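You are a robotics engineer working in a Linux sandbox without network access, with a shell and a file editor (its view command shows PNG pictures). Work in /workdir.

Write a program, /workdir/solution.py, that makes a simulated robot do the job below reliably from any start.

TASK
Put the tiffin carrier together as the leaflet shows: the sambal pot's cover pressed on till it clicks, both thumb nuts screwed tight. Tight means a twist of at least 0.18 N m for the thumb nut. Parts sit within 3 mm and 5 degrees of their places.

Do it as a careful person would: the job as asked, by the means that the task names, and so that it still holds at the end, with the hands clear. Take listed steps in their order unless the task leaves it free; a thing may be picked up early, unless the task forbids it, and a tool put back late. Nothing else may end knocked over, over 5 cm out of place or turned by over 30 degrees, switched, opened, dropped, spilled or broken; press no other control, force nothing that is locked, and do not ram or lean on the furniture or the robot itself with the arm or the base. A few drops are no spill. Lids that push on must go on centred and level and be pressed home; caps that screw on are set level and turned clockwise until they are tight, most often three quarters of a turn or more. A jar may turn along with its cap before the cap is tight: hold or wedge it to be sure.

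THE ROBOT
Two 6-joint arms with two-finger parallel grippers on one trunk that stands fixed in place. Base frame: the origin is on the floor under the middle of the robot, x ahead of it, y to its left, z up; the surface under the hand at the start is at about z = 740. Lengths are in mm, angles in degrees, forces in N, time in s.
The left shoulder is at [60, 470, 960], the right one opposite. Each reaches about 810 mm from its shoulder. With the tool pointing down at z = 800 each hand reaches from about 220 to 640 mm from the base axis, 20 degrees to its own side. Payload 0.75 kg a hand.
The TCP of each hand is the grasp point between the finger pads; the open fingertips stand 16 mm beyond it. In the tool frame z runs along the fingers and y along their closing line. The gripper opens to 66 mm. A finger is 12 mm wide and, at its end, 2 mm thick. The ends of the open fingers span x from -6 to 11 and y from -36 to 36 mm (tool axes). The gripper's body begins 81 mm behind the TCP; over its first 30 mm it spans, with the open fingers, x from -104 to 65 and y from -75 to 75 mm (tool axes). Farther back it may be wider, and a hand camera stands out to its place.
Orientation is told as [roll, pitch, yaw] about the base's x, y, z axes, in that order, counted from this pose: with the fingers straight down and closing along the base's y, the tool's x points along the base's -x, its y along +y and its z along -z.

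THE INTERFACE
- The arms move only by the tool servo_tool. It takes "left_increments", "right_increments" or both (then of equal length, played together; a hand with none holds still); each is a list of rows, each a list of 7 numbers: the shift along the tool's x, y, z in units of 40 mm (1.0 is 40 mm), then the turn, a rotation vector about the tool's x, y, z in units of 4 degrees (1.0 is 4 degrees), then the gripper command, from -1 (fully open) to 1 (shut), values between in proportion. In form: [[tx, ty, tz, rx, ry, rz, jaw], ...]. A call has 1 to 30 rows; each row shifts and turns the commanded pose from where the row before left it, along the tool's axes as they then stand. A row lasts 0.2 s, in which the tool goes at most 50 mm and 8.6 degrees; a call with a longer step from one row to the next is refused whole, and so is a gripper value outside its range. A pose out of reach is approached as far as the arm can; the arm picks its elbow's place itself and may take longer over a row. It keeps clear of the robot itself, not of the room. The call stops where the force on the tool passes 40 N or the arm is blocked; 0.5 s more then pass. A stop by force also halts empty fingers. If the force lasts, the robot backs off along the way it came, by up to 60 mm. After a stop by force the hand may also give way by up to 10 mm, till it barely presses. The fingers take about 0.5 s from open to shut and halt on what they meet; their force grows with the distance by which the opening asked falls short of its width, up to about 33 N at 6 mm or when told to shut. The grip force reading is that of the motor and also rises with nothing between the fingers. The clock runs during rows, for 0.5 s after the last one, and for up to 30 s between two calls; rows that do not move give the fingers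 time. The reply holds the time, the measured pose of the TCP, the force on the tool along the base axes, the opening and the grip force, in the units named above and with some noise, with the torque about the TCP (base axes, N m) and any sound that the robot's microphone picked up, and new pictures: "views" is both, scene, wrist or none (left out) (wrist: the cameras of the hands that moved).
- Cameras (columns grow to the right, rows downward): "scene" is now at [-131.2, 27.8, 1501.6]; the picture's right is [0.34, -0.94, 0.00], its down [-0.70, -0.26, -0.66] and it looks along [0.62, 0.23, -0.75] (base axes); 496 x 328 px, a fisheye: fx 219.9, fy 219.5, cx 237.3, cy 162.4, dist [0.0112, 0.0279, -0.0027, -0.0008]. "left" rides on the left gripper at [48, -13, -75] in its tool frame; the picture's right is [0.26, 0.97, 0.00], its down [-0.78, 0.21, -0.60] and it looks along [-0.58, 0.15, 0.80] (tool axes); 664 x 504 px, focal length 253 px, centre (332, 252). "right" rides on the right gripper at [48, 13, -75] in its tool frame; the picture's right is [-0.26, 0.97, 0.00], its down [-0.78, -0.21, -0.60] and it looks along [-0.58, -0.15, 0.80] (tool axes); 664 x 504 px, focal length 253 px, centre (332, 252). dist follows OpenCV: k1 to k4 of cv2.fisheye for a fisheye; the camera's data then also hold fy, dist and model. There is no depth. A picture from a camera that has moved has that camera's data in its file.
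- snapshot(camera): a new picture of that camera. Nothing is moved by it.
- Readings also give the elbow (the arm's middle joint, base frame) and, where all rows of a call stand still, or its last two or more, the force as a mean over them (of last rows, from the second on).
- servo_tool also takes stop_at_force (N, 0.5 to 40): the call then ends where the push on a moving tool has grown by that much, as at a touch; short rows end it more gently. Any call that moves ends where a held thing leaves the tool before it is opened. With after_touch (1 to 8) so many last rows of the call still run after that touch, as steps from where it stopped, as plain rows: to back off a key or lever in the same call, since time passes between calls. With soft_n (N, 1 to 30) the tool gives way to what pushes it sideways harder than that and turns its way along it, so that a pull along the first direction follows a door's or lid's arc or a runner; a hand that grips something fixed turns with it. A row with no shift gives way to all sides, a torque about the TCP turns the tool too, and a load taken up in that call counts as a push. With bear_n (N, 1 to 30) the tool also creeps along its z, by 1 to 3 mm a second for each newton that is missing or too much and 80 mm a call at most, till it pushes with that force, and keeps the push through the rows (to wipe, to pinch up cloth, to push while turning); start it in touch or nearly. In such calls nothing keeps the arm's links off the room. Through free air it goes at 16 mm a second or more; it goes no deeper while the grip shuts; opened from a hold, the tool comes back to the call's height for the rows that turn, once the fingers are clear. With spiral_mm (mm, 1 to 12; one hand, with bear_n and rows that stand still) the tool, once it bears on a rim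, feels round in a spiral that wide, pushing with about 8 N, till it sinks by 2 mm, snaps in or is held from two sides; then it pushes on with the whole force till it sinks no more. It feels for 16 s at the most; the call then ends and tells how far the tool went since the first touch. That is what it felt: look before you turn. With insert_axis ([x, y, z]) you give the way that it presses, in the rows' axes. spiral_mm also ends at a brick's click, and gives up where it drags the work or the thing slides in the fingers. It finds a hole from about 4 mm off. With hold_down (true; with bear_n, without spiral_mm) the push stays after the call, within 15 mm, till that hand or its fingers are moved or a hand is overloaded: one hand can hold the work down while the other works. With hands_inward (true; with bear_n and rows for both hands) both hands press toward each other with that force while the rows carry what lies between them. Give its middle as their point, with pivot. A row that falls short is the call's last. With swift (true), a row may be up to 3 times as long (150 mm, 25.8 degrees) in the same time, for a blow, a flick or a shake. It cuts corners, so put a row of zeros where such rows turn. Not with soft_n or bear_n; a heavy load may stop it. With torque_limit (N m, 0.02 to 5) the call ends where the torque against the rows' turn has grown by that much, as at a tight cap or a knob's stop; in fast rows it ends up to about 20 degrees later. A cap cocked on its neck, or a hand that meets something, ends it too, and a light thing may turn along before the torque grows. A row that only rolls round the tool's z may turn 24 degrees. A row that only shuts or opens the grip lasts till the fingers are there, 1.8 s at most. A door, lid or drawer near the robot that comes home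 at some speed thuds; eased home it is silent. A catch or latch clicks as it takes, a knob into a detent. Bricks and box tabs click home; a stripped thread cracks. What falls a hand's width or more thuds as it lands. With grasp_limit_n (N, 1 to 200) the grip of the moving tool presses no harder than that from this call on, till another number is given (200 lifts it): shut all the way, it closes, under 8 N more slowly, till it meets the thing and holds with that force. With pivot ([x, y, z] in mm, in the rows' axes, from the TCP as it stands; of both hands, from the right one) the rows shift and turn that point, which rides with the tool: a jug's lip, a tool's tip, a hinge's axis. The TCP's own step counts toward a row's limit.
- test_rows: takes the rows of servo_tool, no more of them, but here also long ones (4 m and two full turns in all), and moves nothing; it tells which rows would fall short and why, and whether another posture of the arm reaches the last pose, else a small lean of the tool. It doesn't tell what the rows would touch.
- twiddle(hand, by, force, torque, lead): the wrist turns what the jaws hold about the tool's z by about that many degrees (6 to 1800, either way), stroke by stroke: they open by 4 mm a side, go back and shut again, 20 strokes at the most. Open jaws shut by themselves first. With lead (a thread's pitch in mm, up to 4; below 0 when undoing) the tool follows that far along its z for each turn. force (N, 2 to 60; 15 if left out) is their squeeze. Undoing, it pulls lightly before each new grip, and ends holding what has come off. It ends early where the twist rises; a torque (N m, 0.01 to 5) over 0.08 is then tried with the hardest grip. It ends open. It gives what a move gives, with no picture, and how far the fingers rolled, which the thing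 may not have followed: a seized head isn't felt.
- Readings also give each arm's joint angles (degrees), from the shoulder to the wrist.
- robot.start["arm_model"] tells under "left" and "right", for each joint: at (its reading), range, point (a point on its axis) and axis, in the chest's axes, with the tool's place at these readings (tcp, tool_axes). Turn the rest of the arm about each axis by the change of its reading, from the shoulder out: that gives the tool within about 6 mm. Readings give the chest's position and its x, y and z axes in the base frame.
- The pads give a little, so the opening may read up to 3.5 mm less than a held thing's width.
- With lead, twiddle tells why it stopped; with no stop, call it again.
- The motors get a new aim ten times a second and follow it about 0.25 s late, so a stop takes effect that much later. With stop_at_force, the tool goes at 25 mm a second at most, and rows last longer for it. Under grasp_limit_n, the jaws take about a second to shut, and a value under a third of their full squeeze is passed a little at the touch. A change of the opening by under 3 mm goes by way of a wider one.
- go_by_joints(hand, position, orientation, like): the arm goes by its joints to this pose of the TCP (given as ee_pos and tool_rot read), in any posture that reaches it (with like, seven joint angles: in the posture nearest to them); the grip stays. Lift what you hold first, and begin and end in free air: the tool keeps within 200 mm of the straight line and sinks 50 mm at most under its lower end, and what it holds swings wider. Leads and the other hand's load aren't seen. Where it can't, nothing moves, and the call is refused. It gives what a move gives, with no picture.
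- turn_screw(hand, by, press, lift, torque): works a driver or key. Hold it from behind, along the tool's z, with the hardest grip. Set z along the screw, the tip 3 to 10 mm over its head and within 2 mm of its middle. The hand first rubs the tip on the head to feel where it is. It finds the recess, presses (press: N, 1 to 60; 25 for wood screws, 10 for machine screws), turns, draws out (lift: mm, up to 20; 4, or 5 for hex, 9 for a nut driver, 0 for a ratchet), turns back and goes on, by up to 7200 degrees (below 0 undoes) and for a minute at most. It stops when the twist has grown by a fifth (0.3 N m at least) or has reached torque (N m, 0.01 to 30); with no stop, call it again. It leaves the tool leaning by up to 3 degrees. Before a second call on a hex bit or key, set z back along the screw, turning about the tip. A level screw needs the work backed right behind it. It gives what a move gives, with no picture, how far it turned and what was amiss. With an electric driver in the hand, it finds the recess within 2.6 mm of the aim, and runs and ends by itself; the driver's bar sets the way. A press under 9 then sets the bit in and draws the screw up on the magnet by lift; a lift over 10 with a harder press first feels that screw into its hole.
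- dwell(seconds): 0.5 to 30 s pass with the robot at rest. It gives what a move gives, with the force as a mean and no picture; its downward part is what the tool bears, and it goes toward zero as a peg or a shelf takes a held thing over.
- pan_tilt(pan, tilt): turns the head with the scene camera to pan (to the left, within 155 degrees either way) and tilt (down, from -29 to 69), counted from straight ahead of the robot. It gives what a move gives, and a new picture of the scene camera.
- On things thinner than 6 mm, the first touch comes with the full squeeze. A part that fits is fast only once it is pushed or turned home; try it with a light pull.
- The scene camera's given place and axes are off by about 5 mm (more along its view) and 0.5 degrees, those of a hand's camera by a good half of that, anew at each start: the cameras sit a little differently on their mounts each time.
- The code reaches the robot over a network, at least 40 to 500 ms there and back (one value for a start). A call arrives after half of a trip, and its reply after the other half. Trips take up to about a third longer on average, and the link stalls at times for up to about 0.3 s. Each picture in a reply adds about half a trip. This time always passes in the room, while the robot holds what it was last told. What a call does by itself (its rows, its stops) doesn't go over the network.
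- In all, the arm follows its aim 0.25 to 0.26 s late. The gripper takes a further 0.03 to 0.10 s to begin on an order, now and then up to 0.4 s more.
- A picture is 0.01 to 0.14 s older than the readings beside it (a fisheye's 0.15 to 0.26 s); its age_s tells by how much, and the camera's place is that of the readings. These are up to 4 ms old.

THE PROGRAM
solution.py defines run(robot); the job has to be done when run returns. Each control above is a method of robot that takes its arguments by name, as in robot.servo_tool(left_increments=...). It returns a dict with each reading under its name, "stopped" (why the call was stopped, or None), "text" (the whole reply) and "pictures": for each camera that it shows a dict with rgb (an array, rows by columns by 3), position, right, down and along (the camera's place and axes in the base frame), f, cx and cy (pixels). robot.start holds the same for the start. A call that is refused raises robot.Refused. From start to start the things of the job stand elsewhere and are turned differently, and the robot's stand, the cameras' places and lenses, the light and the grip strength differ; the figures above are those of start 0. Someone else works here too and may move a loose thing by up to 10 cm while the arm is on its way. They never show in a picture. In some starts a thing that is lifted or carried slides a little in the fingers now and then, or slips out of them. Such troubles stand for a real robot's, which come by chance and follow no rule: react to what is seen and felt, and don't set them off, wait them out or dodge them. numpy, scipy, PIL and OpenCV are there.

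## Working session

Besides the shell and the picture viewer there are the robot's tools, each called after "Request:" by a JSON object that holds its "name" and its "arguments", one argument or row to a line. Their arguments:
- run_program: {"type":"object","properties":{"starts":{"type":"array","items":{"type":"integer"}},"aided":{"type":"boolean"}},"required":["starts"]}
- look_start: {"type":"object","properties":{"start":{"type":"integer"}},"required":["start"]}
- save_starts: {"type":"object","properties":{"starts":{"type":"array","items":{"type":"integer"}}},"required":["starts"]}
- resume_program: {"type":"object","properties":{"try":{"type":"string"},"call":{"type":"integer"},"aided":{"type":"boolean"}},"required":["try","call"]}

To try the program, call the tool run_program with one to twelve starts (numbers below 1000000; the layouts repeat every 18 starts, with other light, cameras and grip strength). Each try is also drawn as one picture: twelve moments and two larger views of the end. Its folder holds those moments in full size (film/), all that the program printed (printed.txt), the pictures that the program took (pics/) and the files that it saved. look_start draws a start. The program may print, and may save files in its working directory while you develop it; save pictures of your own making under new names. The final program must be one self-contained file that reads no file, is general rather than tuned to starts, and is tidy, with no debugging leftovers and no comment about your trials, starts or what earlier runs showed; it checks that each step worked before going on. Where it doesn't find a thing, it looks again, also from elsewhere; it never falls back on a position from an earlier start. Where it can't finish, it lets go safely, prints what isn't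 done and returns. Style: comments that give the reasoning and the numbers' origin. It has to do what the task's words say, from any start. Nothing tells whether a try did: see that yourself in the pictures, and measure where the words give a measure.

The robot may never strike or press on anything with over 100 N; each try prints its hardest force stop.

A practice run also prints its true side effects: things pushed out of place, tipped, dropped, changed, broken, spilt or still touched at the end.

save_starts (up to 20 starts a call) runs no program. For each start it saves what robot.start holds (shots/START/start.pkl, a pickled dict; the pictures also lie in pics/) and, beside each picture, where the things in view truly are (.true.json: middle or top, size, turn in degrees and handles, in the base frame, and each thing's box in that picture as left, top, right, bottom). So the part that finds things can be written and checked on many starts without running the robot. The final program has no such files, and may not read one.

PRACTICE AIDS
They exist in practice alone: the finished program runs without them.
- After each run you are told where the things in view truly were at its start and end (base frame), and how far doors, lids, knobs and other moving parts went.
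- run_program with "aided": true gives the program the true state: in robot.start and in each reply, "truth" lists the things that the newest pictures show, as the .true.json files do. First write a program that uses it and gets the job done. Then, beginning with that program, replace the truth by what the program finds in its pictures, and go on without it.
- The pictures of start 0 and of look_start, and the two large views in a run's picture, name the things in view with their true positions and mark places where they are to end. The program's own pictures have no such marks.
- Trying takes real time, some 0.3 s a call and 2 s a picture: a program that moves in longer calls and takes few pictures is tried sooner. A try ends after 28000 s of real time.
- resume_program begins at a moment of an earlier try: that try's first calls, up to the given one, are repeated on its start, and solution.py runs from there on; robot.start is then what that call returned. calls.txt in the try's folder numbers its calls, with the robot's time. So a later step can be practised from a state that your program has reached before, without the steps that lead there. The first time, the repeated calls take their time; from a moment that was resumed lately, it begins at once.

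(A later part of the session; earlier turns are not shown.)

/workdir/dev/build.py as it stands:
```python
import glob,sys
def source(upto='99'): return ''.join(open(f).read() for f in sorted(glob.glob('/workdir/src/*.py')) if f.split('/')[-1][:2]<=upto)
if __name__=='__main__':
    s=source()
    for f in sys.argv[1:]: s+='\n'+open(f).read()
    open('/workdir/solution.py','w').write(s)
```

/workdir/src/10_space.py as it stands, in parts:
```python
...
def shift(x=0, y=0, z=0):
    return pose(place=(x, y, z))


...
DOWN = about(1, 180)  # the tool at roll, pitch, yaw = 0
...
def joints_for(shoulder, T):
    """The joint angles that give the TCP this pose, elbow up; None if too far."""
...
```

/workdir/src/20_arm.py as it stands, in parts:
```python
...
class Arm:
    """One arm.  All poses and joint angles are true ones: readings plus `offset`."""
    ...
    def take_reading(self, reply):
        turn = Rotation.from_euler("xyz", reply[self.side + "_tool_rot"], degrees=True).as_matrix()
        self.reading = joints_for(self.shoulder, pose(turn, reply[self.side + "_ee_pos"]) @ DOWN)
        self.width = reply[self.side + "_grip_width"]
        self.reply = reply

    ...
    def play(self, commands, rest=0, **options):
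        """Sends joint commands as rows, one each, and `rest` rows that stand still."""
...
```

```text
truly, at the end (base frame, mm): tiffin frame middle [453.0, 127.0, 824.0], turned -86.0 degrees; green tiffin tier middle [361.0, 456.0, 769.0], turned -81.0 degrees; yellow tiffin tier middle [522.0, 450.0, 769.0], turned -79.0 degrees; pink tiffin tier middle [365.0, -78.0, 769.0], turned -176.0 degrees; tier divider middle [384.0, 318.0, 762.0], turned -81.0 degrees; sambal pot middle [379.0, 271.0, 759.0], turned -30.0 degrees; tiffin lid middle [375.0, -238.0, 757.0], turned -176.0 degrees; tiffin handle middle [713.0, -198.0, 766.0], turned -59.0 degrees; sambal pot cover middle [514.0, -94.0, 750.0], turned -174.0 degrees; thumb nut middle [471.0, -36.0, 752.0], turned 123.0 degrees; black tier tray middle [442.0, 407.0, 747.0], turned -81.0 degrees; black lid tray middle [425.0, -160.0, 745.0], turned -86.0 degrees
2 -0.95 -0.59  0.14  0.13 -0.3 ]
left [-49.  10.  -2. -10.  71. -46.] [-0.03  0.22  0.02  0.3   0.04 -0.19] [ 0.01 -1.17 -0.61 -0.16  0.09 -0.11]
left [-39.  20. -16.   1.  61. -37.] [-0.22  0.22 -0.61  0.04  0.41 -0.43] [ 0.24 -1.39  0.01 -0.21 -0.32  0.31]
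right [32. -7. 17. -0. 79. 32.] [ 0.08  0.64  0.65  0.07 -0.05 -0.24] [-0.08 -0.64 -0.65  0.    0.05  0.24]
right [27.  4.  5. -5. 72. 28.] [ 0.09  0.35 -0.28  0.04  0.36  0.38] [-0.17 -0.99 -0.38 -0.04 -0.31 -0.14]
right [ 24.  13.  -4. -10.  62.  27.] [-0.15  0.1   0.23 -0.05 -0.09  0.12] [-0.03 -1.09 -0.61  0.01 -0.22 -0.26]
right [13. -5. 20. -6. 53. 79.] [ 0.12 -0.31 -0.25 -0.09 -0.06  0.04] [-0.14 -0.79 -0.36  0.1  -0.16 -0.31]
right [  9.   2.   9.  -5.  80. -80.] [-0.11 -0.09  0.22  0.23  0.   -0.44] [-0.03 -0.7  -0.58 -0.13 -0.16  0.13]
right [ 21.  10.  -1.  11.  76. -71.] [ 0.19  0.25 -0.09 -0.33  0.11  0.33] [-0.22 -0.94 -0.49  0.2  -0.27 -0.2 ]
right [43. 13. -7.  2. 72. -8.] [-0.33 -0.25  0.34  0.61 -0.01 -0.61] [ 0.11 -0.69 -0.83 -0.41 -0.26  0.41]
right [49. 10. -2. 10. 71. 46.] [ 0.08  0.5  -0.28 -0.37 -0.15  0.52] [ 0.03 -1.19 -0.55 -0.04 -0.11 -0.11]
right [ 39.  20. -16.  -1.  61.  37.] [-0.09  0.28 -0.83 -0.05  0.82  0.08] [ 0.11 -1.47  0.28  0.02 -0.94 -0.19]
survey 49.96186327934265 51.6
far [-2.3 -0.1  4.7 -0.3 -0.3  0.1]
(0, 0, 0) [-0.3 -0.5  2.6 -0.4 -0.2  0.1]
(0, 0, 0) [ 0.8  0.4 -0.4  0.2  0.1 -0.4]
(1.5, 0, 0) [ 1.2 -0.5 -0.5 -0.  -0.   0.5]
(1.5, 0, 0) [-0.1  0.4 -0.1 -0.1  0.1  0.1]
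(-1, 2, 0) [-0.3  0.8  2.5 -0.1 -0.3 -0.2]
(-1, 2, 0) [-0.9 -0.5  0.5 -0.1  0.1 -0.2]
(-1, 2, -4) [-0.3  0.  -0.8  0.2  0.1 -0.2]
(-1, 2, -8) [ 0.6 -0.4  0.4  0.2 -0.1 -0.2]
(-1, 2, -30) [-0.3  0.7 -5.3  0.6  0.2 -0.2]
(-1, 2, -50) [-0.5  0.5 -0.6  0.  -0.2 -0.1]
(-1, 2, -40) [ 0.3 -0.7  2.  -0.1 -0.5  0. ]
(-1, 2, 0) [-0.7 -0.2  1.1  0.2 -0.   0. ]
far [-0.5  -0.4  -0.4   0.14  0.02 -0.46]
(0, 0, 0) [ 1.7 -0.7 -2.6 -0.   0.   0.4]
(0, 0, 0) [ 1.6  -0.6  -0.8  -0.06 -0.21  0.03]
(1.5, 0, 0) [ 0.7   1.5  -2.6   0.21 -0.04  0.07]
(1.5, 0, 0) [ 0.5  -1.3   1.7  -0.47 -0.12  0.1 ]
(-1, 2, 0) [ 0.3   0.6   3.6  -0.17 -0.64 -0.3 ]
(-1, 2, 0) [-0.7  -0.2   0.1   0.07 -0.06 -0.16]
(-1, 2, -4) [-0.1   0.1  -1.3   0.29 -0.24  0.34]
(-1, 2, -8) [-1.1  -0.7  -0.8   0.4   0.19 -0.23]
(-1, 2, -30) [-0.7  -1.7  -3.9   0.26  0.17 -0.16]
(-1, 2, -50) [-1.5  -1.3  -1.1   0.06  0.21 -0.23]
(-1, 2, -40) [-1.   -0.1  -0.4  -0.4  -0.19 -0.37]
(-1, 2, 0) [ 0.2   0.6   6.3  -0.25 -0.44  0.13]
time 70.70055508613586

start 6: the program ran to its end; ended at 86 s after 68 calls; force stops 0; side effects: none; picture: runs/006_start6/film.png
truly, at the start (base frame, mm): tiffin frame middle [455.0, -40.0, 824.0], turned -90.0 degrees; green tiffin tier middle [367.0, 336.0, 769.0], turned 10.0 degrees; yellow tiffin tier middle [528.0, 304.0, 769.0], turned -94.0 degrees; pink tiffin tier middle [321.0, -50.0, 765.0], turned 90.0 degrees; tier divider middle [376.0, 173.0, 762.0], turned -94.0 degrees; sambal pot middle [558.0, 28.0, 755.0], turned 52.0 degrees; tiffin lid middle [349.0, -399.0, 757.0], turned 113.0 degrees; tiffin handle middle [582.0, -449.0, 769.0], turned -176.0 degrees; sambal pot cover middle [502.0, -273.0, 750.0], turned -20.0 degrees; thumb nut middle [310.0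, 136.0, 752.0], turned -168.0 degrees; thumb nut middle [742.0, -287.0, 748.0], turned -134.0 degrees; black lid tray middle [440.0, -342.0, 745.0], turned -93.0 degrees; black tier tray middle [451.0, 249.0, 747.0], turned -94.0 degrees
truly, at the end (base frame, mm): tiffin frame middle [455.0, -40.0, 824.0], turned -90.0 degrees; green tiffin tier middle [367.0, 336.0, 769.0], turned 10.0 degrees; yellow tiffin tier middle [528.0, 304.0, 769.0], turned -94.0 degrees; pink tiffin tier middle [321.0, -50.0, 765.0], turned 90.0 degrees; tier divider middle [376.0, 173.0, 762.0], turned -94.0 degrees; sambal pot middle [558.0, 28.0, 755.0], turned 52.0 degrees; tiffin lid middle [349.0, -399.0, 757.0], turned 113.0 degrees; tiffin handle middle [582.0, -449.0, 769.0], turned -176.0 degrees; sambal pot cover middle [502.0, -273.0, 750.0], turned -20.0 degrees; thumb nut middle [742.0, -287.0, 748.0], turned -134.0 degrees; black lid tray middle [440.0, -342.0, 745.0], turned -93.0 degrees; black tier tray middle [451.0, 249.0, 747.0], turned -94.0 degrees
  -0.49  0.11  0.05 -0.44]
left [-49.  10.  -2. -10.  71. -46.] [-0.21  0.09 -0.03  0.3   0.08 -0.48] [ 0.24 -1.09 -0.46 -0.19 -0.03  0.05]
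left [-39.  20. -16.   1.  61. -37.] [ 0.48 -0.37  0.8  -0.43  0.04  0.12] [-0.24 -0.72 -1.26  0.25 -0.06 -0.08]
right [32. -7. 17. -0. 79. 32.] [ 0.    1.05  0.11 -0.01  0.14 -0.2 ] [-0.   -1.05 -0.11  0.   -0.14  0.2 ]
right [27.  4.  5. -5. 72. 28.] [ 0.35  0.54 -0.34  0.29  0.11  0.46] [-0.35 -1.59  0.23 -0.29 -0.25 -0.26]
right [ 24.  13.  -4. -10.  62.  27.] [-0.41 -0.3   0.33  0.15  0.12 -0.45] [ 0.06 -1.29 -0.1  -0.45 -0.37  0.19]
right [13. -5. 20. -6. 53. 79.] [ 0.16 -0.64  0.33 -0.41 -0.14  0.23] [-0.1  -0.65 -0.43 -0.03 -0.23 -0.05]
right [  9.   2.   9.  -5.  80. -80.] [-0.05  0.24 -0.14  0.07 -0.29  0.14] [-0.05 -0.89 -0.29 -0.1   0.07 -0.19]
right [ 21.  10.  -1.  11.  76. -71.] [ 0.11 -0.26  0.44 -0.37  0.28 -0.03] [-0.16 -0.63 -0.73  0.27 -0.22 -0.16]
right [43. 13. -7.  2. 72. -8.] [ 0.05  0.47 -0.54  0.43  0.12 -0.18] [-0.22 -1.1  -0.19 -0.15 -0.34  0.02]
right [49. 10. -2. 10. 71. 46.] [-0.39 -0.24  0.57 -0.24 -0.28 -0.21] [ 0.18 -0.86 -0.76  0.08 -0.06  0.23]
right [ 39.  20. -16.  -1.  61.  37.] [ 0.11 -0.4   0.94  0.3  -0.29  0.06] [ 0.07 -0.46 -1.69 -0.22  0.22  0.18]
survey 39.650267362594604 51.8
far [ 4.4  2.   2.8 -0.4  0.1  0.4]
(0, 0, 0) [-3.9 -2.5 -1.1 -0.4  0.2 -0.2]
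(0, 0, 0) [-0.1  0.2  4.2 -0.1 -0.   0. ]
(1.5, 0, 0) [ 0.4 -0.2 -0.9 -0.2  0.1 -0.1]
(1.5, 0, 0) [-1.8 -0.1 -1.3  0.2  0.4 -0.2]
(-1, 2, 0) [-0.5 -0.4  2.9 -0.3  0.1  0.3]
(-1, 2, 0) [ 0.5 -0.7 -2.1 -0.5 -0.1  0.4]
(-1, 2, -4) [ 0.3 -0.2  1.3  0.   0.3  0.4]
(-1, 2, -8) [ 0.4 -1.4  1.2 -0.6  0.1  0.1]
(-1, 2, -30) [-2.1  1.7 -3.3  0.   0.5  0.1]
(-1, 2, -50) [ 0.5  0.2 -0.  -0.1  0.1  0.1]
(-1, 2, -40) [-0.6  0.3  2.7 -0.4  0.1  0.1]
(-1, 2, 0) [ 0.9 -1.4  2.5 -0.6  0.   0.1]
far [-0.4  -0.9   1.9  -0.26 -0.31 -0.1 ]
(0, 0, 0) [-0.9   0.1  -2.    0.47  0.13 -0.2 ]
(0, 0, 0) [ 0.1   0.1  -0.9   0.34 -0.03  0.2 ]
(1.5, 0, 0) [-0.4  -0.9  -2.7  -0.09  0.33  0.2 ]
(1.5, 0, 0) [-0.6   0.6  -2.8   0.32  0.38  0.2 ]
(-1, 2, 0) [ 0.4  -0.6   2.7  -0.38 -0.46  0.1 ]
(-1, 2, 0) [ 0.6  -0.7   2.1  -0.1  -0.7  -0.06]
(-1, 2, -4) [ 1.9  -0.3  -1.   -0.05 -0.35  0.07]
(-1, 2, -8) [ 1.   -0.1   0.3   0.2   0.09  0.13]
(-1, 2, -30) [ 0.1   1.3  -7.7   0.24  0.58  0.13]
(-1, 2, -50) [-1.9  -0.1   0.8   0.06  0.08  0.  ]
(-1, 2, -40) [ 1.    0.2   4.7  -0.53 -0.34  0.03]
(-1, 2, 0) [ 0.4  -0.3  -1.8  -0.09  0.47  0.06]
time 56.6211678981781

start 7: the program ran to its end; ended at 111 s after 68 calls; force stops 0; side effects: none; picture: runs/006_start7/film.png
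truly, at the start (base frame, mm): tiffin frame middle [492.0, 24.0, 824.0], turned -95.0 degrees; green tiffin tier middle [436.0, 413.0, 769.0], turned -95.0 degrees; yellow tiffin tier middle [581.0, 399.0, 769.0], turned -95.0 degrees; pink tiffin tier middle [472.0, -211.0, 770.0], turned -176.0 degrees; tier divider middle [426.0, 273.0, 762.0], turned -95.0 degrees; sambal pot middle [620.0, 268.0, 759.0], turned 111.0 degrees; tiffin lid middle [398.0, -410.0, 757.0], turned -170.0 degrees; tiffin handle middle [570.0, -384.0, 770.0], turned 54.0 degrees; sambal pot cover middle [365.0, 12.0, 746.0], turned 94.0 degrees; thumb nut middle [370.0, 314.0, 752.0], turned 175.0 degrees; thumb nut middle [608.0, -99.0, 748.0], turned -27.0 degrees; black tier tray middle [503.0, 346.0, 747.0], turned -95.0 degrees
truly, at the end (base frame, mm): tiffin frame middle [492.0, 24.0, 824.0], turned -95.0 degrees; green tiffin tier middle [436.0, 413.0, 769.0], turned -95.0 degrees; yellow tiffin tier middle [581.0, 399.0, 769.0], turned -95.0 degrees; pink tiffin tier middle [472.0, -211.0, 770.0], turned -176.0 degrees; tier divider middle [426.0, 273.0, 762.0], turned -95.0 degrees; sambal pot middle [620.0, 268.0, 759.0], turned 111.0 degrees; tiffin lid middle [398.0, -410.0, 757.0], turned -170.0 degrees; tiffin handle middle [570.0, -384.0, 770.0], turned 54.0 degrees; sambal pot cover middle [365.0, 12.0, 746.0], turned 94.0 degrees; thumb nut middle [608.0, -99.0, 748.0], turned -27.0 degrees; black lid tray middle [488.0, -317.0, 745.0], turned -93.0 degrees; black tier tray middle [503.0, 346.0, 747.0], turned -95.0 degrees
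 -1.12 -0.32  0.01 -0.04  0.22]
left [-49.  10.  -2. -10.  71. -46.] [-0.    0.19  0.03  0.19  0.01  0.07] [ 0.2  -1.31 -0.36 -0.18 -0.06  0.15]
left [-39.  20. -16.   1.  61. -37.] [ 0.35 -0.13  0.06 -0.27  0.03  0.15] [-0.15 -1.18 -0.42  0.1  -0.09 -0.  ]
right [32. -7. 17. -0. 79. 32.] [ 0.27  0.58  0.78 -0.03 -0.28  0.07] [-0.27 -0.58 -0.78  0.    0.28 -0.07]
right [27.  4.  5. -5. 72. 28.] [-0.25 -0.03  0.21  0.09  0.    0.03] [-0.02 -0.56 -0.98 -0.09  0.27 -0.11]
right [ 24.  13.  -4. -10.  62.  27.] [-0.02  0.29 -0.42  0.23  0.71 -0.15] [ 0.   -0.84 -0.56 -0.31 -0.44  0.04]
right [13. -5. 20. -6. 53. 79.] [-0.02 -0.3   0.28 -0.14 -0.59 -0.45] [ 0.03 -0.54 -0.84 -0.18  0.15  0.49]
right [  9.   2.   9.  -5.  80. -80.] [ 0.16  0.21 -0.15 -0.21 -0.05  0.8 ] [-0.14 -0.75 -0.69  0.03  0.21 -0.31]
right [ 21.  10.  -1.  11.  76. -71.] [ 0.01 -0.04  0.1  -0.16  0.1  -0.45] [-0.15 -0.72 -0.79  0.19  0.11  0.14]
right [43. 13. -7.  2. 72. -8.] [-0.22  0.04 -0.12  0.41  0.24 -0.14] [ 0.07 -0.75 -0.66 -0.22 -0.13  0.28]
right [49. 10. -2. 10. 71. 46.] [ 0.02  0.35 -0.04 -0.39 -0.13  0.26] [ 0.05 -1.11 -0.62  0.17 -0.    0.02]
right [ 39.  20. -16.  -1.  61.  37.] [-0.08 -0.26  0.24  0.35  0.06 -0.2 ] [ 0.13 -0.85 -0.86 -0.18 -0.07  0.21]
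survey 55.819509983062744 67.4
far [ 1.5  0.8  2.4 -0.6 -0.4  0.1]
(0, 0, 0) [-2.4 -0.7  2.6 -0.1  0.   0.1]
(0, 0, 0) [ 0.4 -0.6  3.3 -0.1  0.   0.1]
(1.5, 0, 0) [ 0.4 -0.5  0.1 -0.1  0.   0. ]
(1.5, 0, 0) [-0.2  0.3  1.  -0.1 -0.  -0.1]
(-1, 2, 0) [-1.4 -0.2  2.1 -0.   0.1 -0.1]
(-1, 2, 0) [ 0.3 -0.8  0.8 -0.1 -0.4  0. ]
(-1, 2, -4) [-0.7 -0.1 -1.8  0.5 -0.   0. ]
(-1, 2, -8) [-0.5 -0.5 -2.8  0.1  0.4 -0.5]
(-1, 2, -30) [ 1.2  0.4 -2.7  0.1 -0.   0.1]
(-1, 2, -50) [0.4 0.6 0.5 0.3 0.4 0.3]
(-1, 2, -40) [ 0.  -0.1  0.3 -0.4  0.1  0.3]
(-1, 2, 0) [-0.2 -0.7  4.1 -0.7 -0.1  0.2]
far [-0.7  -0.2   0.1  -0.34 -0.11  0.03]
(0, 0, 0) [-0.8   0.3  -1.9   0.59  0.41 -0.03]
(0, 0, 0) [ 0.3  -1.5  -3.   -0.01  0.14 -0.13]
(1.5, 0, 0) [ 0.1  -0.   -5.6   0.33  0.24  0.33]
(1.5, 0, 0) [-0.6  -1.7   0.1  -0.08  0.2  -0.37]
(-1, 2, 0) [ 0.5   1.2   2.   -0.26 -0.17  0.17]
(-1, 2, 0) [ 0.6  -0.1   3.4  -0.61 -0.14  0.16]
(-1, 2, -4) [ 0.8  -0.1   2.   -0.54 -0.06  0.16]
(-1, 2, -8) [-0.4  -0.3   0.9   0.16 -0.39 -0.36]
(-1, 2, -30) [ 0.5   0.2   1.1  -0.28  0.1   0.1 ]
(-1, 2, -50) [-0.8  -0.8  -0.4   0.06  0.08  0.1 ]
(-1, 2, -40) [-0.7  -1.    3.5  -0.39 -0.32 -0.03]
(-1, 2, 0) [ 1.5   1.8   4.9  -0.38 -0.59  0.23]
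time 79.66691446304321

start 8: the program ran to its end; ended at 117 s after 68 calls; force stops 0; side effects: none; picture: runs/006_start8/film.png
truly, at the start (base frame, mm): tiffin frame middle [369.0, -22.0, 824.0], turned -142.0 degrees; green tiffin tier middle [339.0, 357.0, 769.0], turned -94.0 degrees; yellow tiffin tier middle [509.0, 383.0, 770.0], turned 23.0 degrees; pink tiffin tier middle [330.0, -237.0, 769.0], turned 144.0 degrees; tier divider middle [334.0, 217.0, 762.0], turned -94.0 degrees; sambal pot middle [432.0, 163.0, 759.0], turned -138.0 degrees; tiffin lid middle [386.0, -399.0, 757.0], turned -172.0 degrees; tiffin handle middle [611.0, -380.0, 769.0], turned 25.0 degrees; sambal pot cover middle [690.0, -283.0, 746.0], turned 81.0 degrees; thumb nut middle [520.0, 142.0, 752.0], turned -147.0 degrees; thumb nut middle [545.0, -310.0, 752.0], turned 66.0 degrees; black lid tray middle [430.0, -317.0, 745.0], turned -82.0 degrees; black tier tray middle [409.0, 292.0, 747.0], turned -94.0 degrees
truly, at the end (base frame, mm): tiffin frame middle [369.0, -22.0, 824.0], turned -142.0 degrees; green tiffin tier middle [339.0, 357.0, 769.0], turned -94.0 degrees; yellow tiffin tier middle [509.0, 383.0, 770.0], turned 23.0 degrees; pink tiffin tier middle [330.0, -237.0, 769.0], turned 144.0 degrees; tier divider middle [334.0, 217.0, 762.0], turned -94.0 degrees; sambal pot middle [432.0, 163.0, 759.0], turned -138.0 degrees; tiffin lid middle [386.0, -399.0, 757.0], turned -172.0 degrees; tiffin handle middle [611.0, -380.0, 769.0], turned 25.0 degrees; sambal pot cover middle [690.0, -283.0, 746.0], turned 81.0 degrees; thumb nut middle [520.0, 142.0, 752.0], turned -147.0 degrees; thumb nut middle [545.0, -310.0,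 752.0], turned 66.0 degrees; black lid tray middle [430.0, -317.0, 745.0], turned -82.0 degrees; black tier tray middle [409.0, 292.0, 747.0], turned -94.0 degrees
6 -0.83  0.15  0.21 -0.09]
left [-49.  10.  -2. -10.  71. -46.] [ 0.24  0.29 -0.31  0.15  0.44  0.25] [-0.12 -1.15 -0.52 -0.01 -0.23 -0.33]
left [-39.  20. -16.   1.  61. -37.] [-0.12 -0.19 -0.01  0.14  0.22 -0.65] [ 0.   -0.96 -0.51 -0.14 -0.44  0.32]
right [32. -7. 17. -0. 79. 32.] [ 0.34  0.71  0.82 -0.09 -0.17  0.25] [-0.34 -0.71 -0.82  0.    0.17 -0.25]
right [27.  4.  5. -5. 72. 28.] [-0.02 -0.22  0.44  0.27  0.09  0.02] [-0.33 -0.49 -1.26 -0.27  0.08 -0.27]
right [ 24.  13.  -4. -10.  62.  27.] [-0.1   0.05  0.12 -0.41  0.   -0.06] [-0.23 -0.54 -1.38  0.14  0.08 -0.21]
right [13. -5. 20. -6. 53. 79.] [-0.03 -0.02 -0.58 -0.    0.2  -0.02] [-0.2  -0.52 -0.8   0.14 -0.12 -0.19]
right [  9.   2.   9.  -5.  80. -80.] [-0.14  0.41 -0.28  0.23  0.03 -0.17] [-0.06 -0.92 -0.52 -0.09 -0.15 -0.02]
right [ 21.  10.  -1.  11.  76. -71.] [-0.3  -0.18 -0.03 -0.31  0.28 -0.29] [ 0.25 -0.75 -0.49  0.22 -0.43  0.27]
right [43. 13. -7.  2. 72. -8.] [ 0.19  0.16  0.39  0.22 -0.52 -0.09] [ 0.05 -0.91 -0.88 -0.    0.09  0.36]
right [49. 10. -2. 10. 71. 46.] [-0.17  0.16 -0.39 -0.04  0.21  0.18] [ 0.22 -1.06 -0.49  0.04 -0.12  0.18]
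right [ 39.  20. -16.  -1.  61.  37.] [-0.1  -0.15  0.23  0.28  0.03  0.13] [ 0.32 -0.91 -0.72 -0.24 -0.15  0.05]
survey 56.25254225730896 71.3
far [-1.4 -0.   3.8 -0.3 -0.3  0.1]
(0, 0, 0) [-1.6 -0.9  2.3 -0.3 -0.1 -0.5]
(0, 0, 0) [-0.7 -1.   2.7 -0.1 -0.  -0.1]
(1.5, 0, 0) [ 1.4 -0.5  1.  -0.  -0.1  0.1]
(1.5, 0, 0) [ 0.6 -0.  -0.8  0.1  0.1  0.1]
(-1, 2, 0) [ 0.1 -0.7 -1.4  0.2  0.2  0. ]
(-1, 2, 0) [-0.4  0.7 -2.9  0.1 -0.  -0. ]
(-1, 2, -4) [-0.3 -0.3  0.4 -0.   0.1 -0. ]
(-1, 2, -8) [ 0.   0.  -0.9 -0.   0.1 -0.1]
(-1, 2, -30) [ 1.1  0.2 -0.8 -0.1 -0.1  0.1]
(-1, 2, -50) [ 0.4  0.8 -0.7  0.1  0.1  0.1]
(-1, 2, -40) [-0.4  0.4  3.5 -0.3  0.1 -0.2]
(-1, 2, 0) [-1.1  0.   4.7 -0.6  0.   0.1]
far [ 1.3  -2.2  -0.7  -0.11 -0.43 -0.03]
(0, 0, 0) [-0.5  -0.8  -3.8   0.53  0.2   0.1 ]
(0, 0, 0) [-0.4  -0.1   0.4   0.06  0.21 -0.33]
(1.5, 0, 0) [ 0.5   0.9   1.   -0.21  0.04  0.33]
(1.5, 0, 0) [ 0.2   1.3  -0.2   0.14 -0.12 -0.13]
(-1, 2, 0) [-1.1   1.3   3.5  -0.18 -0.37 -0.07]
(-1, 2, 0) [ 0.5  -0.1  -0.4   0.01 -0.27  0.47]
(-1, 2, -4) [ 0.8  -1.2  -1.    0.02 -0.27 -0.03]
(-1, 2, -8) [-0.5   0.2  -4.1   0.61  0.01 -0.13]
(-1, 2, -30) [-0.1  -0.2  -3.3   0.61  0.14 -0.36]
(-1, 2, -50) [ 0.   -0.2  -0.2  -0.21  0.18 -0.  ]
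(-1, 2, -40) [-0.7   0.9   3.1  -0.54 -0.06  0.16]
(-1, 2, 0) [ 0.4   0.1   7.8  -0.34 -0.11  0.33]
time 80.08724856376648

start 9: the program ran to its end; ended at 93 s after 68 calls; force stops 0; side effects: none; picture: runs/006_start9/film.png
truly, at the start (base frame, mm): tiffin frame middle [413.0, -20.0, 824.0], turned -94.0 degrees; green tiffin tier middle [308.0, 359.0, 769.0], turned -93.0 degrees; yellow tiffin tier middle [454.0, 352.0, 769.0], turned -93.0 degrees; pink tiffin tier middle [346.0, -218.0, 769.0], turned 137.0 degrees; tier divider middle [305.0, 219.0, 762.0], turned -93.0 degrees; sambal pot middle [471.0, 167.0, 759.0], turned 38.0 degrees; tiffin lid middle [332.0, -388.0, 757.0], turned -179.0 degrees; tiffin handle middle [561.0, -298.0, 769.0], turned 172.0 degrees; sambal pot cover middle [484.0, -367.0, 750.0], turned 4.0 degrees; thumb nut middle [300.0, -26.0, 748.0], turned -136.0 degrees; thumb nut middle [507.0, 61.0, 748.0], turned -11.0 degrees; black tier tray middle [378.0, 296.0, 747.0], turned -93.0 degrees; black lid tray middle [386.0, -312.0, 745.0], turned -89.0 degrees; tiffin leaflet middle [677.0, -15.0, 873.0], turned -86.0 degrees
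truly, at the end (base frame, mm): tiffin frame middle [413.0, -20.0, 824.0], turned -94.0 degrees; green tiffin tier middle [308.0, 359.0, 769.0], turned -93.0 degrees; yellow tiffin tier middle [454.0, 352.0, 769.0], turned -93.0 degrees; pink tiffin tier middle [346.0, -218.0, 769.0], turned 137.0 degrees; tier divider middle [305.0, 219.0, 762.0], turned -93.0 degrees; sambal pot middle [471.0, 167.0, 759.0], turned 38.0 degrees; tiffin lid middle [332.0, -388.0, 757.0], turned -179.0 degrees; tiffin handle middle [561.0, -298.0, 769.0], turned 172.0 degrees; sambal pot cover middle [484.0, -367.0, 750.0], turned 4.0 degrees; thumb nut middle [300.0, -26.0, 748.0], turned -136.0 degrees; thumb nut middle [507.0, 61.0, 748.0], turned -11.0 degrees; black lid tray middle [386.0, -312.0, 745.0], turned -89.0 degrees; black tier tray middle [378.0, 296.0, 747.0], turned -93.0 degrees
 [ 0.26 -1.16 -0.42 -0.01 -0.25 -0.02]
left [-49.  10.  -2. -10.  71. -46.] [ 0.33 -0.24  0.41 -0.06 -0.26  0.29] [-0.07 -0.91 -0.83  0.05  0.01 -0.31]
left [-39.  20. -16.   1.  61. -37.] [ 0.09  0.3  -0.4   0.22  0.24 -0.5 ] [-0.16 -1.21 -0.43 -0.17 -0.23  0.19]
right [32. -7. 17. -0. 79. 32.] [ 0.3   0.44  0.65 -0.09  0.27  0.21] [-0.3  -0.44 -0.65  0.   -0.27 -0.21]
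right [27.  4.  5. -5. 72. 28.] [-0.39  0.69 -0.75  0.07  0.48 -0.42] [ 0.09 -1.13  0.1  -0.07 -0.75  0.2 ]
right [ 24.  13.  -4. -10.  62.  27.] [ 0.29 -0.01  0.1   0.07 -0.02  0.16] [-0.2  -1.12  0.   -0.14 -0.73  0.04]
right [13. -5. 20. -6. 53. 79.] [-0.38 -0.33  0.48  0.03 -0.66 -0.11] [ 0.17 -0.78 -0.48 -0.18 -0.07  0.16]
right [  9.   2.   9.  -5.  80. -80.] [ 0.19 -0.06  0.15 -0.12 -0.17  0.12] [-0.02 -0.73 -0.63 -0.06  0.1   0.03]
right [ 21.  10.  -1.  11.  76. -71.] [ 0.14  0.2  -0.37 -0.4   0.29  0.17] [-0.16 -0.93 -0.26  0.34 -0.19 -0.14]
right [43. 13. -7.  2. 72. -8.] [ 0.01 -0.32  0.7   0.2  -0.25 -0.07] [-0.17 -0.6  -0.96  0.14  0.06 -0.07]
right [49. 10. -2. 10. 71. 46.] [-0.33  0.68 -0.36  0.12  0.06 -0.56] [ 0.16 -1.28 -0.6   0.02 -0.    0.49]
right [ 39.  20. -16.  -1.  61.  37.] [ 0.04 -0.25 -0.15 -0.17  0.5   0.89] [ 0.13 -1.03 -0.46  0.19 -0.5  -0.4 ]
survey 43.61035871505737 56.2
far [ 1.7 -0.6  4.  -0.6 -0.4  0.1]
(0, 0, 0) [0.  1.1 1.9 0.  0.2 0.1]
(0, 0, 0) [-1.   0.2 -1.6 -0.3 -0.1  0.1]
(1.5, 0, 0) [ 0.1  0.1  2.3 -0.2  0.1  0.1]
(1.5, 0, 0) [-0.9 -0.1  0.9 -0.1  0.2 -0. ]
(-1, 2, 0) [-0.7 -1.2  4.4 -0.4 -0.3 -0.1]
(-1, 2, 0) [ 0.2  0.4 -1.7  0.2 -0.1 -0. ]
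(-1, 2, -4) [ 1.3  0.1 -2.   0.1  0.   0. ]
(-1, 2, -8) [ 0.  -0.1 -0.1 -0.   0.2 -0.3]
(-1, 2, -30) [-0.7  0.6 -1.6  0.   0.4  0.1]
(-1, 2, -50) [ 0.6 -0.8 -0.2 -0.1  0.2 -0.2]
(-1, 2, -40) [-0.3  0.6  0.3 -0.2  0.2  0.4]
(-1, 2, 0) [-0.2  1.1  3.7 -0.5  0.   0. ]
far [ 0.2  -0.6   0.8  -0.26 -0.17 -0.43]
(0, 0, 0) [-0.3  -0.8  -0.5   0.05  0.35  0.23]
(0, 0, 0) [ 0.1  -0.1  -3.4   0.13  0.15  0.1 ]
(1.5, 0, 0) [-0.4   0.7  -4.2   0.6   0.28  0.1 ]
(1.5, 0, 0) [-0.3   0.4  -4.    0.53  0.2   0.1 ]
(-1, 2, 0) [ 0.8  -0.4  -0.   -0.06 -0.08 -0.  ]
(-1, 2, 0) [ 1.4  -0.9  -0.1  -0.13 -0.15 -0.  ]
(-1, 2, -4) [ 0.5 -0.6 -2.  -0.  -0.  -0.1]
(-1, 2, -8) [ 0.1   0.7  -1.    0.06  0.08 -0.  ]
(-1, 2, -30) [ 0.5   0.4   0.4   0.07 -0.06 -0.07]
(-1, 2, -50) [-0.5  -0.7   0.3  -0.3   0.51  0.49]
(-1, 2, -40) [ 0.    1.1   2.3  -0.41  0.09 -0.04]
(-1, 2, 0) [ 1.   -0.1   4.5  -0.4  -0.18  0.03]
time 61.77542281150818

start 10: the program ran to its end; ended at 100 s after 68 calls; force stops 0; side effects: none; picture: runs/006_start10/film.png
truly, at the start (base frame, mm): tiffin frame middle [451.0, 9.0, 824.0], turned -87.0 degrees; green tiffin tier middle [343.0, 406.0, 769.0], turned 178.0 degrees; yellow tiffin tier middle [509.0, 401.0, 769.0], turned -86.0 degrees; pink tiffin tier middle [467.0, -179.0, 769.0], turned -87.0 degrees; tier divider middle [377.0, 251.0, 762.0], turned -86.0 degrees; sambal pot middle [298.0, 63.0, 755.0], turned 178.0 degrees; tiffin lid middle [395.0, -355.0, 757.0], turned -180.0 degrees; tiffin handle middle [601.0, -340.0, 769.0], turned 162.0 degrees; sambal pot cover middle [578.0, 60.0, 746.0], turned 131.0 degrees; thumb nut middle [272.0, -6.0, 748.0], turned 147.0 degrees; black tier tray middle [441.0, 336.0, 747.0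], turned -86.0 degrees; black lid tray middle [450.0, -280.0, 745.0], turned -90.0 degrees
truly, at the end (base frame, mm): tiffin frame middle [451.0, 9.0, 824.0], turned -87.0 degrees; green tiffin tier middle [343.0, 406.0, 769.0], turned 178.0 degrees; yellow tiffin tier middle [509.0, 401.0, 769.0], turned -86.0 degrees; pink tiffin tier middle [467.0, -179.0, 769.0], turned -87.0 degrees; tier divider middle [377.0, 251.0, 762.0], turned -86.0 degrees; sambal pot middle [298.0, 63.0, 755.0], turned 178.0 degrees; tiffin lid middle [395.0, -355.0, 757.0], turned -180.0 degrees; tiffin handle middle [601.0, -340.0, 769.0], turned 162.0 degrees; sambal pot cover middle [578.0, 60.0, 746.0], turned 131.0 degrees; thumb nut middle [513.0, -461.0, 748.0], turned -26.0 degrees; black tier tray middle [441.0, 336.0, 747.0], turned -86.0 degrees; black lid tray middle [450.0, -280.0, 745.0], turned -90.0 degrees
 [-0.01 -0.86 -0.48  0.3  -0.16 -0.09]
left [-49.  10.  -2. -10.  71. -46.] [-0.06  0.42 -0.11  0.34  0.06 -0.02] [ 0.06 -1.28 -0.38 -0.04 -0.22 -0.07]
left [-39.  20. -16.   1.  61. -37.] [ 0.21 -0.49  0.31 -0.25  0.08 -0.08] [-0.15 -0.79 -0.69  0.21 -0.3   0.01]
right [32. -7. 17. -0. 79. 32.] [ 0.06  0.75  0.71 -0.09 -0.11 -0.03] [-0.06 -0.75 -0.71  0.    0.11  0.03]
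right [27.  4.  5. -5. 72. 28.] [ 0.08  0.18 -0.09  0.15  0.17 -0.06] [-0.14 -0.93 -0.62 -0.15 -0.07  0.09]
right [ 24.  13.  -4. -10.  62.  27.] [-0.15 -0.05  0.15  0.16 -0.06 -0.11] [ 0.01 -0.88 -0.77 -0.31 -0.01  0.2 ]
right [13. -5. 20. -6. 53. 79.] [ 0.12 -0.23 -0.2  -0.34  0.1   0.27] [-0.11 -0.65 -0.58  0.03 -0.11 -0.07]
right [  9.   2.   9.  -5.  80. -80.] [-0.13  0.24 -0.24  0.13  0.17 -0.26] [ 0.02 -0.89 -0.33 -0.1  -0.27  0.19]
right [ 21.  10.  -1.  11.  76. -71.] [ 0.07  0.01  0.1  -0.33 -0.14  0.22] [-0.05 -0.9  -0.43  0.23 -0.14 -0.03]
right [43. 13. -7.  2. 72. -8.] [ 0.01 -0.22  0.48  0.2  -0.13 -0.06] [-0.05 -0.67 -0.91  0.03 -0.01  0.03]
right [49. 10. -2. 10. 71. 46.] [-0.05  0.22 -0.1  -0.13 -0.23 -0.08] [-0.   -0.89 -0.8   0.17  0.23  0.1 ]
right [ 39.  20. -16.  -1.  61.  37.] [-0.07 -0.02 -0.02  0.04  0.27  0.36] [ 0.06 -0.87 -0.78  0.13 -0.05 -0.26]
survey 46.30101799964905 60.9
far [ 0.5  0.9  4.2 -0.4  0.   0.5]
(0, 0, 0) [-2.3 -0.2  0.4 -0.1  0.2 -0.3]
(0, 0, 0) [-1.7 -0.7  0.8 -0.1  0.1 -0.3]
(1.5, 0, 0) [ 1.2 -0.2 -0.6 -0.1 -0.2  0.3]
(1.5, 0, 0) [-0.7  1.  -1.1  0.2  0.4 -0.1]
(-1, 2, 0) [ 0.4 -0.8  3.1 -0.4 -0.2  0. ]
(-1, 2, 0) [ 0.4  0.3  0.8 -0.1 -0.1  0.1]
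(-1, 2, -4) [-0.7 -0.2 -0.6 -0.1  0.3 -0.4]
(-1, 2, -8) [ 0.2 -0.2 -0.4  0.1  0.2  0.1]
(-1, 2, -30) [ 1.   0.5 -3.9  0.3  0.1  0.2]
(-1, 2, -50) [0.  0.7 0.4 0.  0.1 0.2]
(-1, 2, -40) [-0.3  0.7  0.7 -0.5 -0.2  0.2]
(-1, 2, 0) [-0.2  0.2  6.9 -0.6 -0.2  0.2]
far [ 0.1  -1.   -0.6  -0.14 -0.02  0.07]
(0, 0, 0) [ 0.   -0.3  -2.8   0.4   0.19 -0.03]
(0, 0, 0) [ 0.   -0.6   3.5  -0.26 -0.3   0.  ]
(1.5, 0, 0) [-0.1  0.5 -1.4 -0.  -0.   0.1]
(1.5, 0, 0) [-0.1  -0.5   3.5  -0.21  0.04  0.03]
(-1, 2, 0) [-0.2   0.3   2.2  -0.17 -0.64  0.1 ]
(-1, 2, 0) [-1.2   0.2  -4.1   0.79  0.51 -0.59]
(-1, 2, -4) [ 0.6   1.1  -4.4   0.34  0.11  0.57]
(-1, 2, -8) [-0.2  -0.1  -0.8  -0.14 -0.02  0.07]
(-1, 2, -30) [-1.3  -0.5  -0.3  -0.02  0.27 -0.57]
(-1, 2, -50) [ 0.8   0.2  -0.2  -0.06 -0.08  0.2 ]
(-1, 2, -40) [ 0.3   0.6   4.2  -0.26 -0.17  0.07]
(-1, 2, 0) [ 0.2   0.5   3.8  -0.53 -0.34  0.23]
time 65.28592658042908

start 11: the program ran to its end; ended at 82 s after 68 calls; force stops 0; side effects: none; picture: runs/006_start11/film.png
truly, at the start (base frame, mm): tiffin frame middle [448.0, 24.0, 824.0], turned -166.0 degrees; green tiffin tier middle [360.0, 336.0, 769.0], turned -89.0 degrees; yellow tiffin tier middle [506.0, 339.0, 769.0], turned -89.0 degrees; pink tiffin tier middle [346.0, -225.0, 769.0], turned -8.0 degrees; tier divider middle [366.0, 196.0, 762.0], turned -89.0 degrees; sambal pot middle [720.0, 268.0, 755.0], turned -119.0 degrees; tiffin lid middle [419.0, -390.0, 757.0], turned 18.0 degrees; tiffin handle middle [542.0, -346.0, 770.0], turned -85.0 degrees; sambal pot cover middle [285.0, -16.0, 746.0], turned -64.0 degrees; thumb nut middle [407.0, 142.0, 752.0], turned 88.0 degrees; thumb nut middle [383.0, -98.0, 748.0], turned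 -177.0 degrees; black tier tray middle [435.0, 277.0, 747.0], turned -89.0 degrees; black lid tray middle [432.0, -295.0, 745.0], turned -85.0 degrees; tiffin leaflet middle [711.0, -67.0, 873.0], turned -90.0 degrees
truly, at the end (base frame, mm): tiffin frame middle [448.0, 24.0, 824.0], turned -166.0 degrees; green tiffin tier middle [360.0, 336.0, 769.0], turned -89.0 degrees; yellow tiffin tier middle [506.0, 339.0, 769.0], turned -89.0 degrees; pink tiffin tier middle [346.0, -225.0, 769.0], turned -8.0 degrees; tier divider middle [366.0, 196.0, 762.0], turned -89.0 degrees; sambal pot middle [720.0, 268.0, 755.0], turned -119.0 degrees; tiffin lid middle [419.0, -390.0, 757.0], turned 18.0 degrees; tiffin handle middle [542.0, -346.0, 770.0], turned -85.0 degrees; sambal pot cover middle [285.0, -16.0, 746.0], turned -64.0 degrees; thumb nut middle [383.0, -98.0, 748.0], turned -177.0 degrees; black lid tray middle [432.0, -295.0, 745.0], turned -85.0 degrees; black tier tray middle [435.0, 277.0, 747.0], turned -89.0 degrees
 -0.66 -1.1  -0.06  0.32  0.13]
left [-49.  10.  -2. -10.  71. -46.] [-0.1   0.79 -0.74  0.4   0.28  0.1 ] [ 0.26 -1.45 -0.36 -0.46  0.32  0.03]
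left [-39.  20. -16.   1.  61. -37.] [ 0.39 -0.91  0.98 -0.71 -0.05  0.23] [-0.12 -0.54 -1.33  0.26  0.37 -0.2 ]
right [32. -7. 17. -0. 79. 32.] [0.19 0.44 0.8  0.08 0.01 0.17] [-0.19 -0.44 -0.8   0.   -0.01 -0.17]
right [27.  4.  5. -5. 72. 28.] [-0.03 -0.27  1.23 -0.03 -0.73  0.15] [-0.16 -0.17 -2.03  0.03  0.71 -0.33]
right [ 24.  13.  -4. -10.  62.  27.] [-0.1   0.12 -0.42  0.03  0.51 -0.06] [-0.07 -0.29 -1.61  0.    0.2  -0.27]
right [13. -5. 20. -6. 53. 79.] [-0.27  0.29 -0.92  0.16  0.24 -0.75] [ 0.21 -0.58 -0.69 -0.16 -0.04  0.48]
right [  9.   2.   9.  -5.  80. -80.] [ 0.18  0.15  0.01 -0.13 -0.29  0.62] [ 0.02 -0.73 -0.7  -0.03  0.25 -0.14]
right [ 21.  10.  -1.  11.  76. -71.] [ 0.19 -0.31  0.27 -0.24  0.29 -0.24] [-0.17 -0.42 -0.97  0.21 -0.04  0.1 ]
right [43. 13. -7.  2. 72. -8.] [-0.17  0.28 -0.11  0.31 -0.03 -0.17] [-0.   -0.7  -0.86 -0.1  -0.01  0.26]
right [49. 10. -2. 10. 71. 46.] [ 0.11  0.55 -0.65 -0.19  0.35  0.31] [-0.11 -1.25 -0.21  0.09 -0.36 -0.04]
right [ 39.  20. -16.  -1.  61.  37.] [-0.3  -0.32  0.14  0.25  0.14 -0.09] [ 0.19 -0.93 -0.34 -0.16 -0.5   0.05]
survey 48.901434898376465 49.5
far [-1.1 -1.2  7.7 -0.5 -0.1  0.4]
(0, 0, 0) [ 1.4 -0.8  4.  -0.1 -0.7  0.1]
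(0, 0, 0) [-0.9 -0.8  0.  -0.2 -0.  -0.2]
(1.5, 0, 0) [-0.9  0.3 -0.3  0.1  0.4 -0.2]
(1.5, 0, 0) [-0.6 -0.6 -2.2 -0.1  0.2 -0.2]
(-1, 2, 0) [-1.3 -0.9  1.8 -0.3  0.1 -0.1]
(-1, 2, 0) [-0.9 -1.   0.4 -0.3  0.1 -0.1]
(-1, 2, -4) [-1.3 -0.5 -4.   0.1  0.4 -0.1]
(-1, 2, -8) [-0.8 -0.  -4.2  0.3  0.3 -0.1]
(-1, 2, -30) [-0.2 -0.8 -2.5  0.2  0.2 -0.1]
(-1, 2, -50) [ 0.4 -1.4  0.7  0.2  0.2 -0.1]
(-1, 2, -40) [-0.3 -0.2  0.4 -0.3 -0.2 -0.1]
(-1, 2, 0) [-1.4  1.6  4.9 -0.4 -0.3 -0.1]
far [-0.2  -2.4  -0.3  -0.27 -0.03 -0.37]
(0, 0, 0) [-0.1  -0.2  -5.4   0.39  0.32  0.13]
(0, 0, 0) [ 0.8   1.    0.7   0.29 -0.38  0.07]
(1.5, 0, 0) [ 0.6   0.1   0.9  -0.41 -0.05  0.1 ]
(1.5, 0, 0) [-0.   -0.1   2.6  -0.35  0.17  0.16]
(-1, 2, 0) [-1.1  -0.5   2.7  -0.41  0.09  0.16]
(-1, 2, 0) [-0.7  -0.    1.6  -0.21  0.18  0.2 ]
(-1, 2, -4) [-0.9   0.3  -2.2  -0.08  0.2   0.23]
(-1, 2, -8) [-1.4   0.9  -2.7   0.38  0.46  0.1 ]
(-1, 2, -30) [-0.1  -0.2  -3.1   0.26  0.3   0.3 ]
(-1, 2, -50) [ 0.3  -0.5  -1.3   0.26  0.17  0.03]
(-1, 2, -40) [ 0.7  -1.1   1.9  -0.46 -0.26 -0.07]
(-1, 2, 0) [-1.    0.5   3.2  -0.4  -0.18  0.03]
time 68.93444490432739
```

```bash
cd /workdir; cat > dev/probe2.py <<'E'
import pickle,time,os
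def run(robot):
    k=int(os.getcwd().split('start')[-1])%6; a=Arm(robot,'left'); log=[]; rng=np.random.default_rng(k)
    T=shift(330,100,1000)@DOWN
    a.take_reading(robot.go_by_joints(hand='left',position=[330,100,1000],orientation=[0,0,0])); a.command=joints_for(a.shoulder,T); c0=a.command.copy()
    def go(c,n=1,rest=1,tag=''):
        c1=a.command.copy(); a.play([c1+(c-c1)*(i+1)/n for i in range(n)],rest=rest); log.append((tag,c.copy(),a.reading.copy(),{k:v for k,v in a.reply.items() if k not in('text','pictures','truth')}))
    e=np.eye(6)[k]; amp=[1,1.6,1.6,.8,.8,1][k]
    for v in np.r_[np.arange(0,1,.05),np.arange(1,-1,-.05),np.arange(-1,1.01,.05)]: go(c0+e*v*amp,rest=0,tag='ramp')
    for i in range(50):
        go(a.command+e*rng.choice([-1,1])*rng.choice([.5,1,1.5,2,4])*amp*.7-(a.command-c0)*.2,n=rng.choice([1,3,6]),rest=0,tag='step'); go(a.command,rest=0,tag='still')
    for i in range(15): go(a.command,rest=4,tag='creep')
    pickle.dump(log,open('log.pkl','wb'))
E
python3 dev/build.py dev/probe2.py
```

```text
(no output)
```

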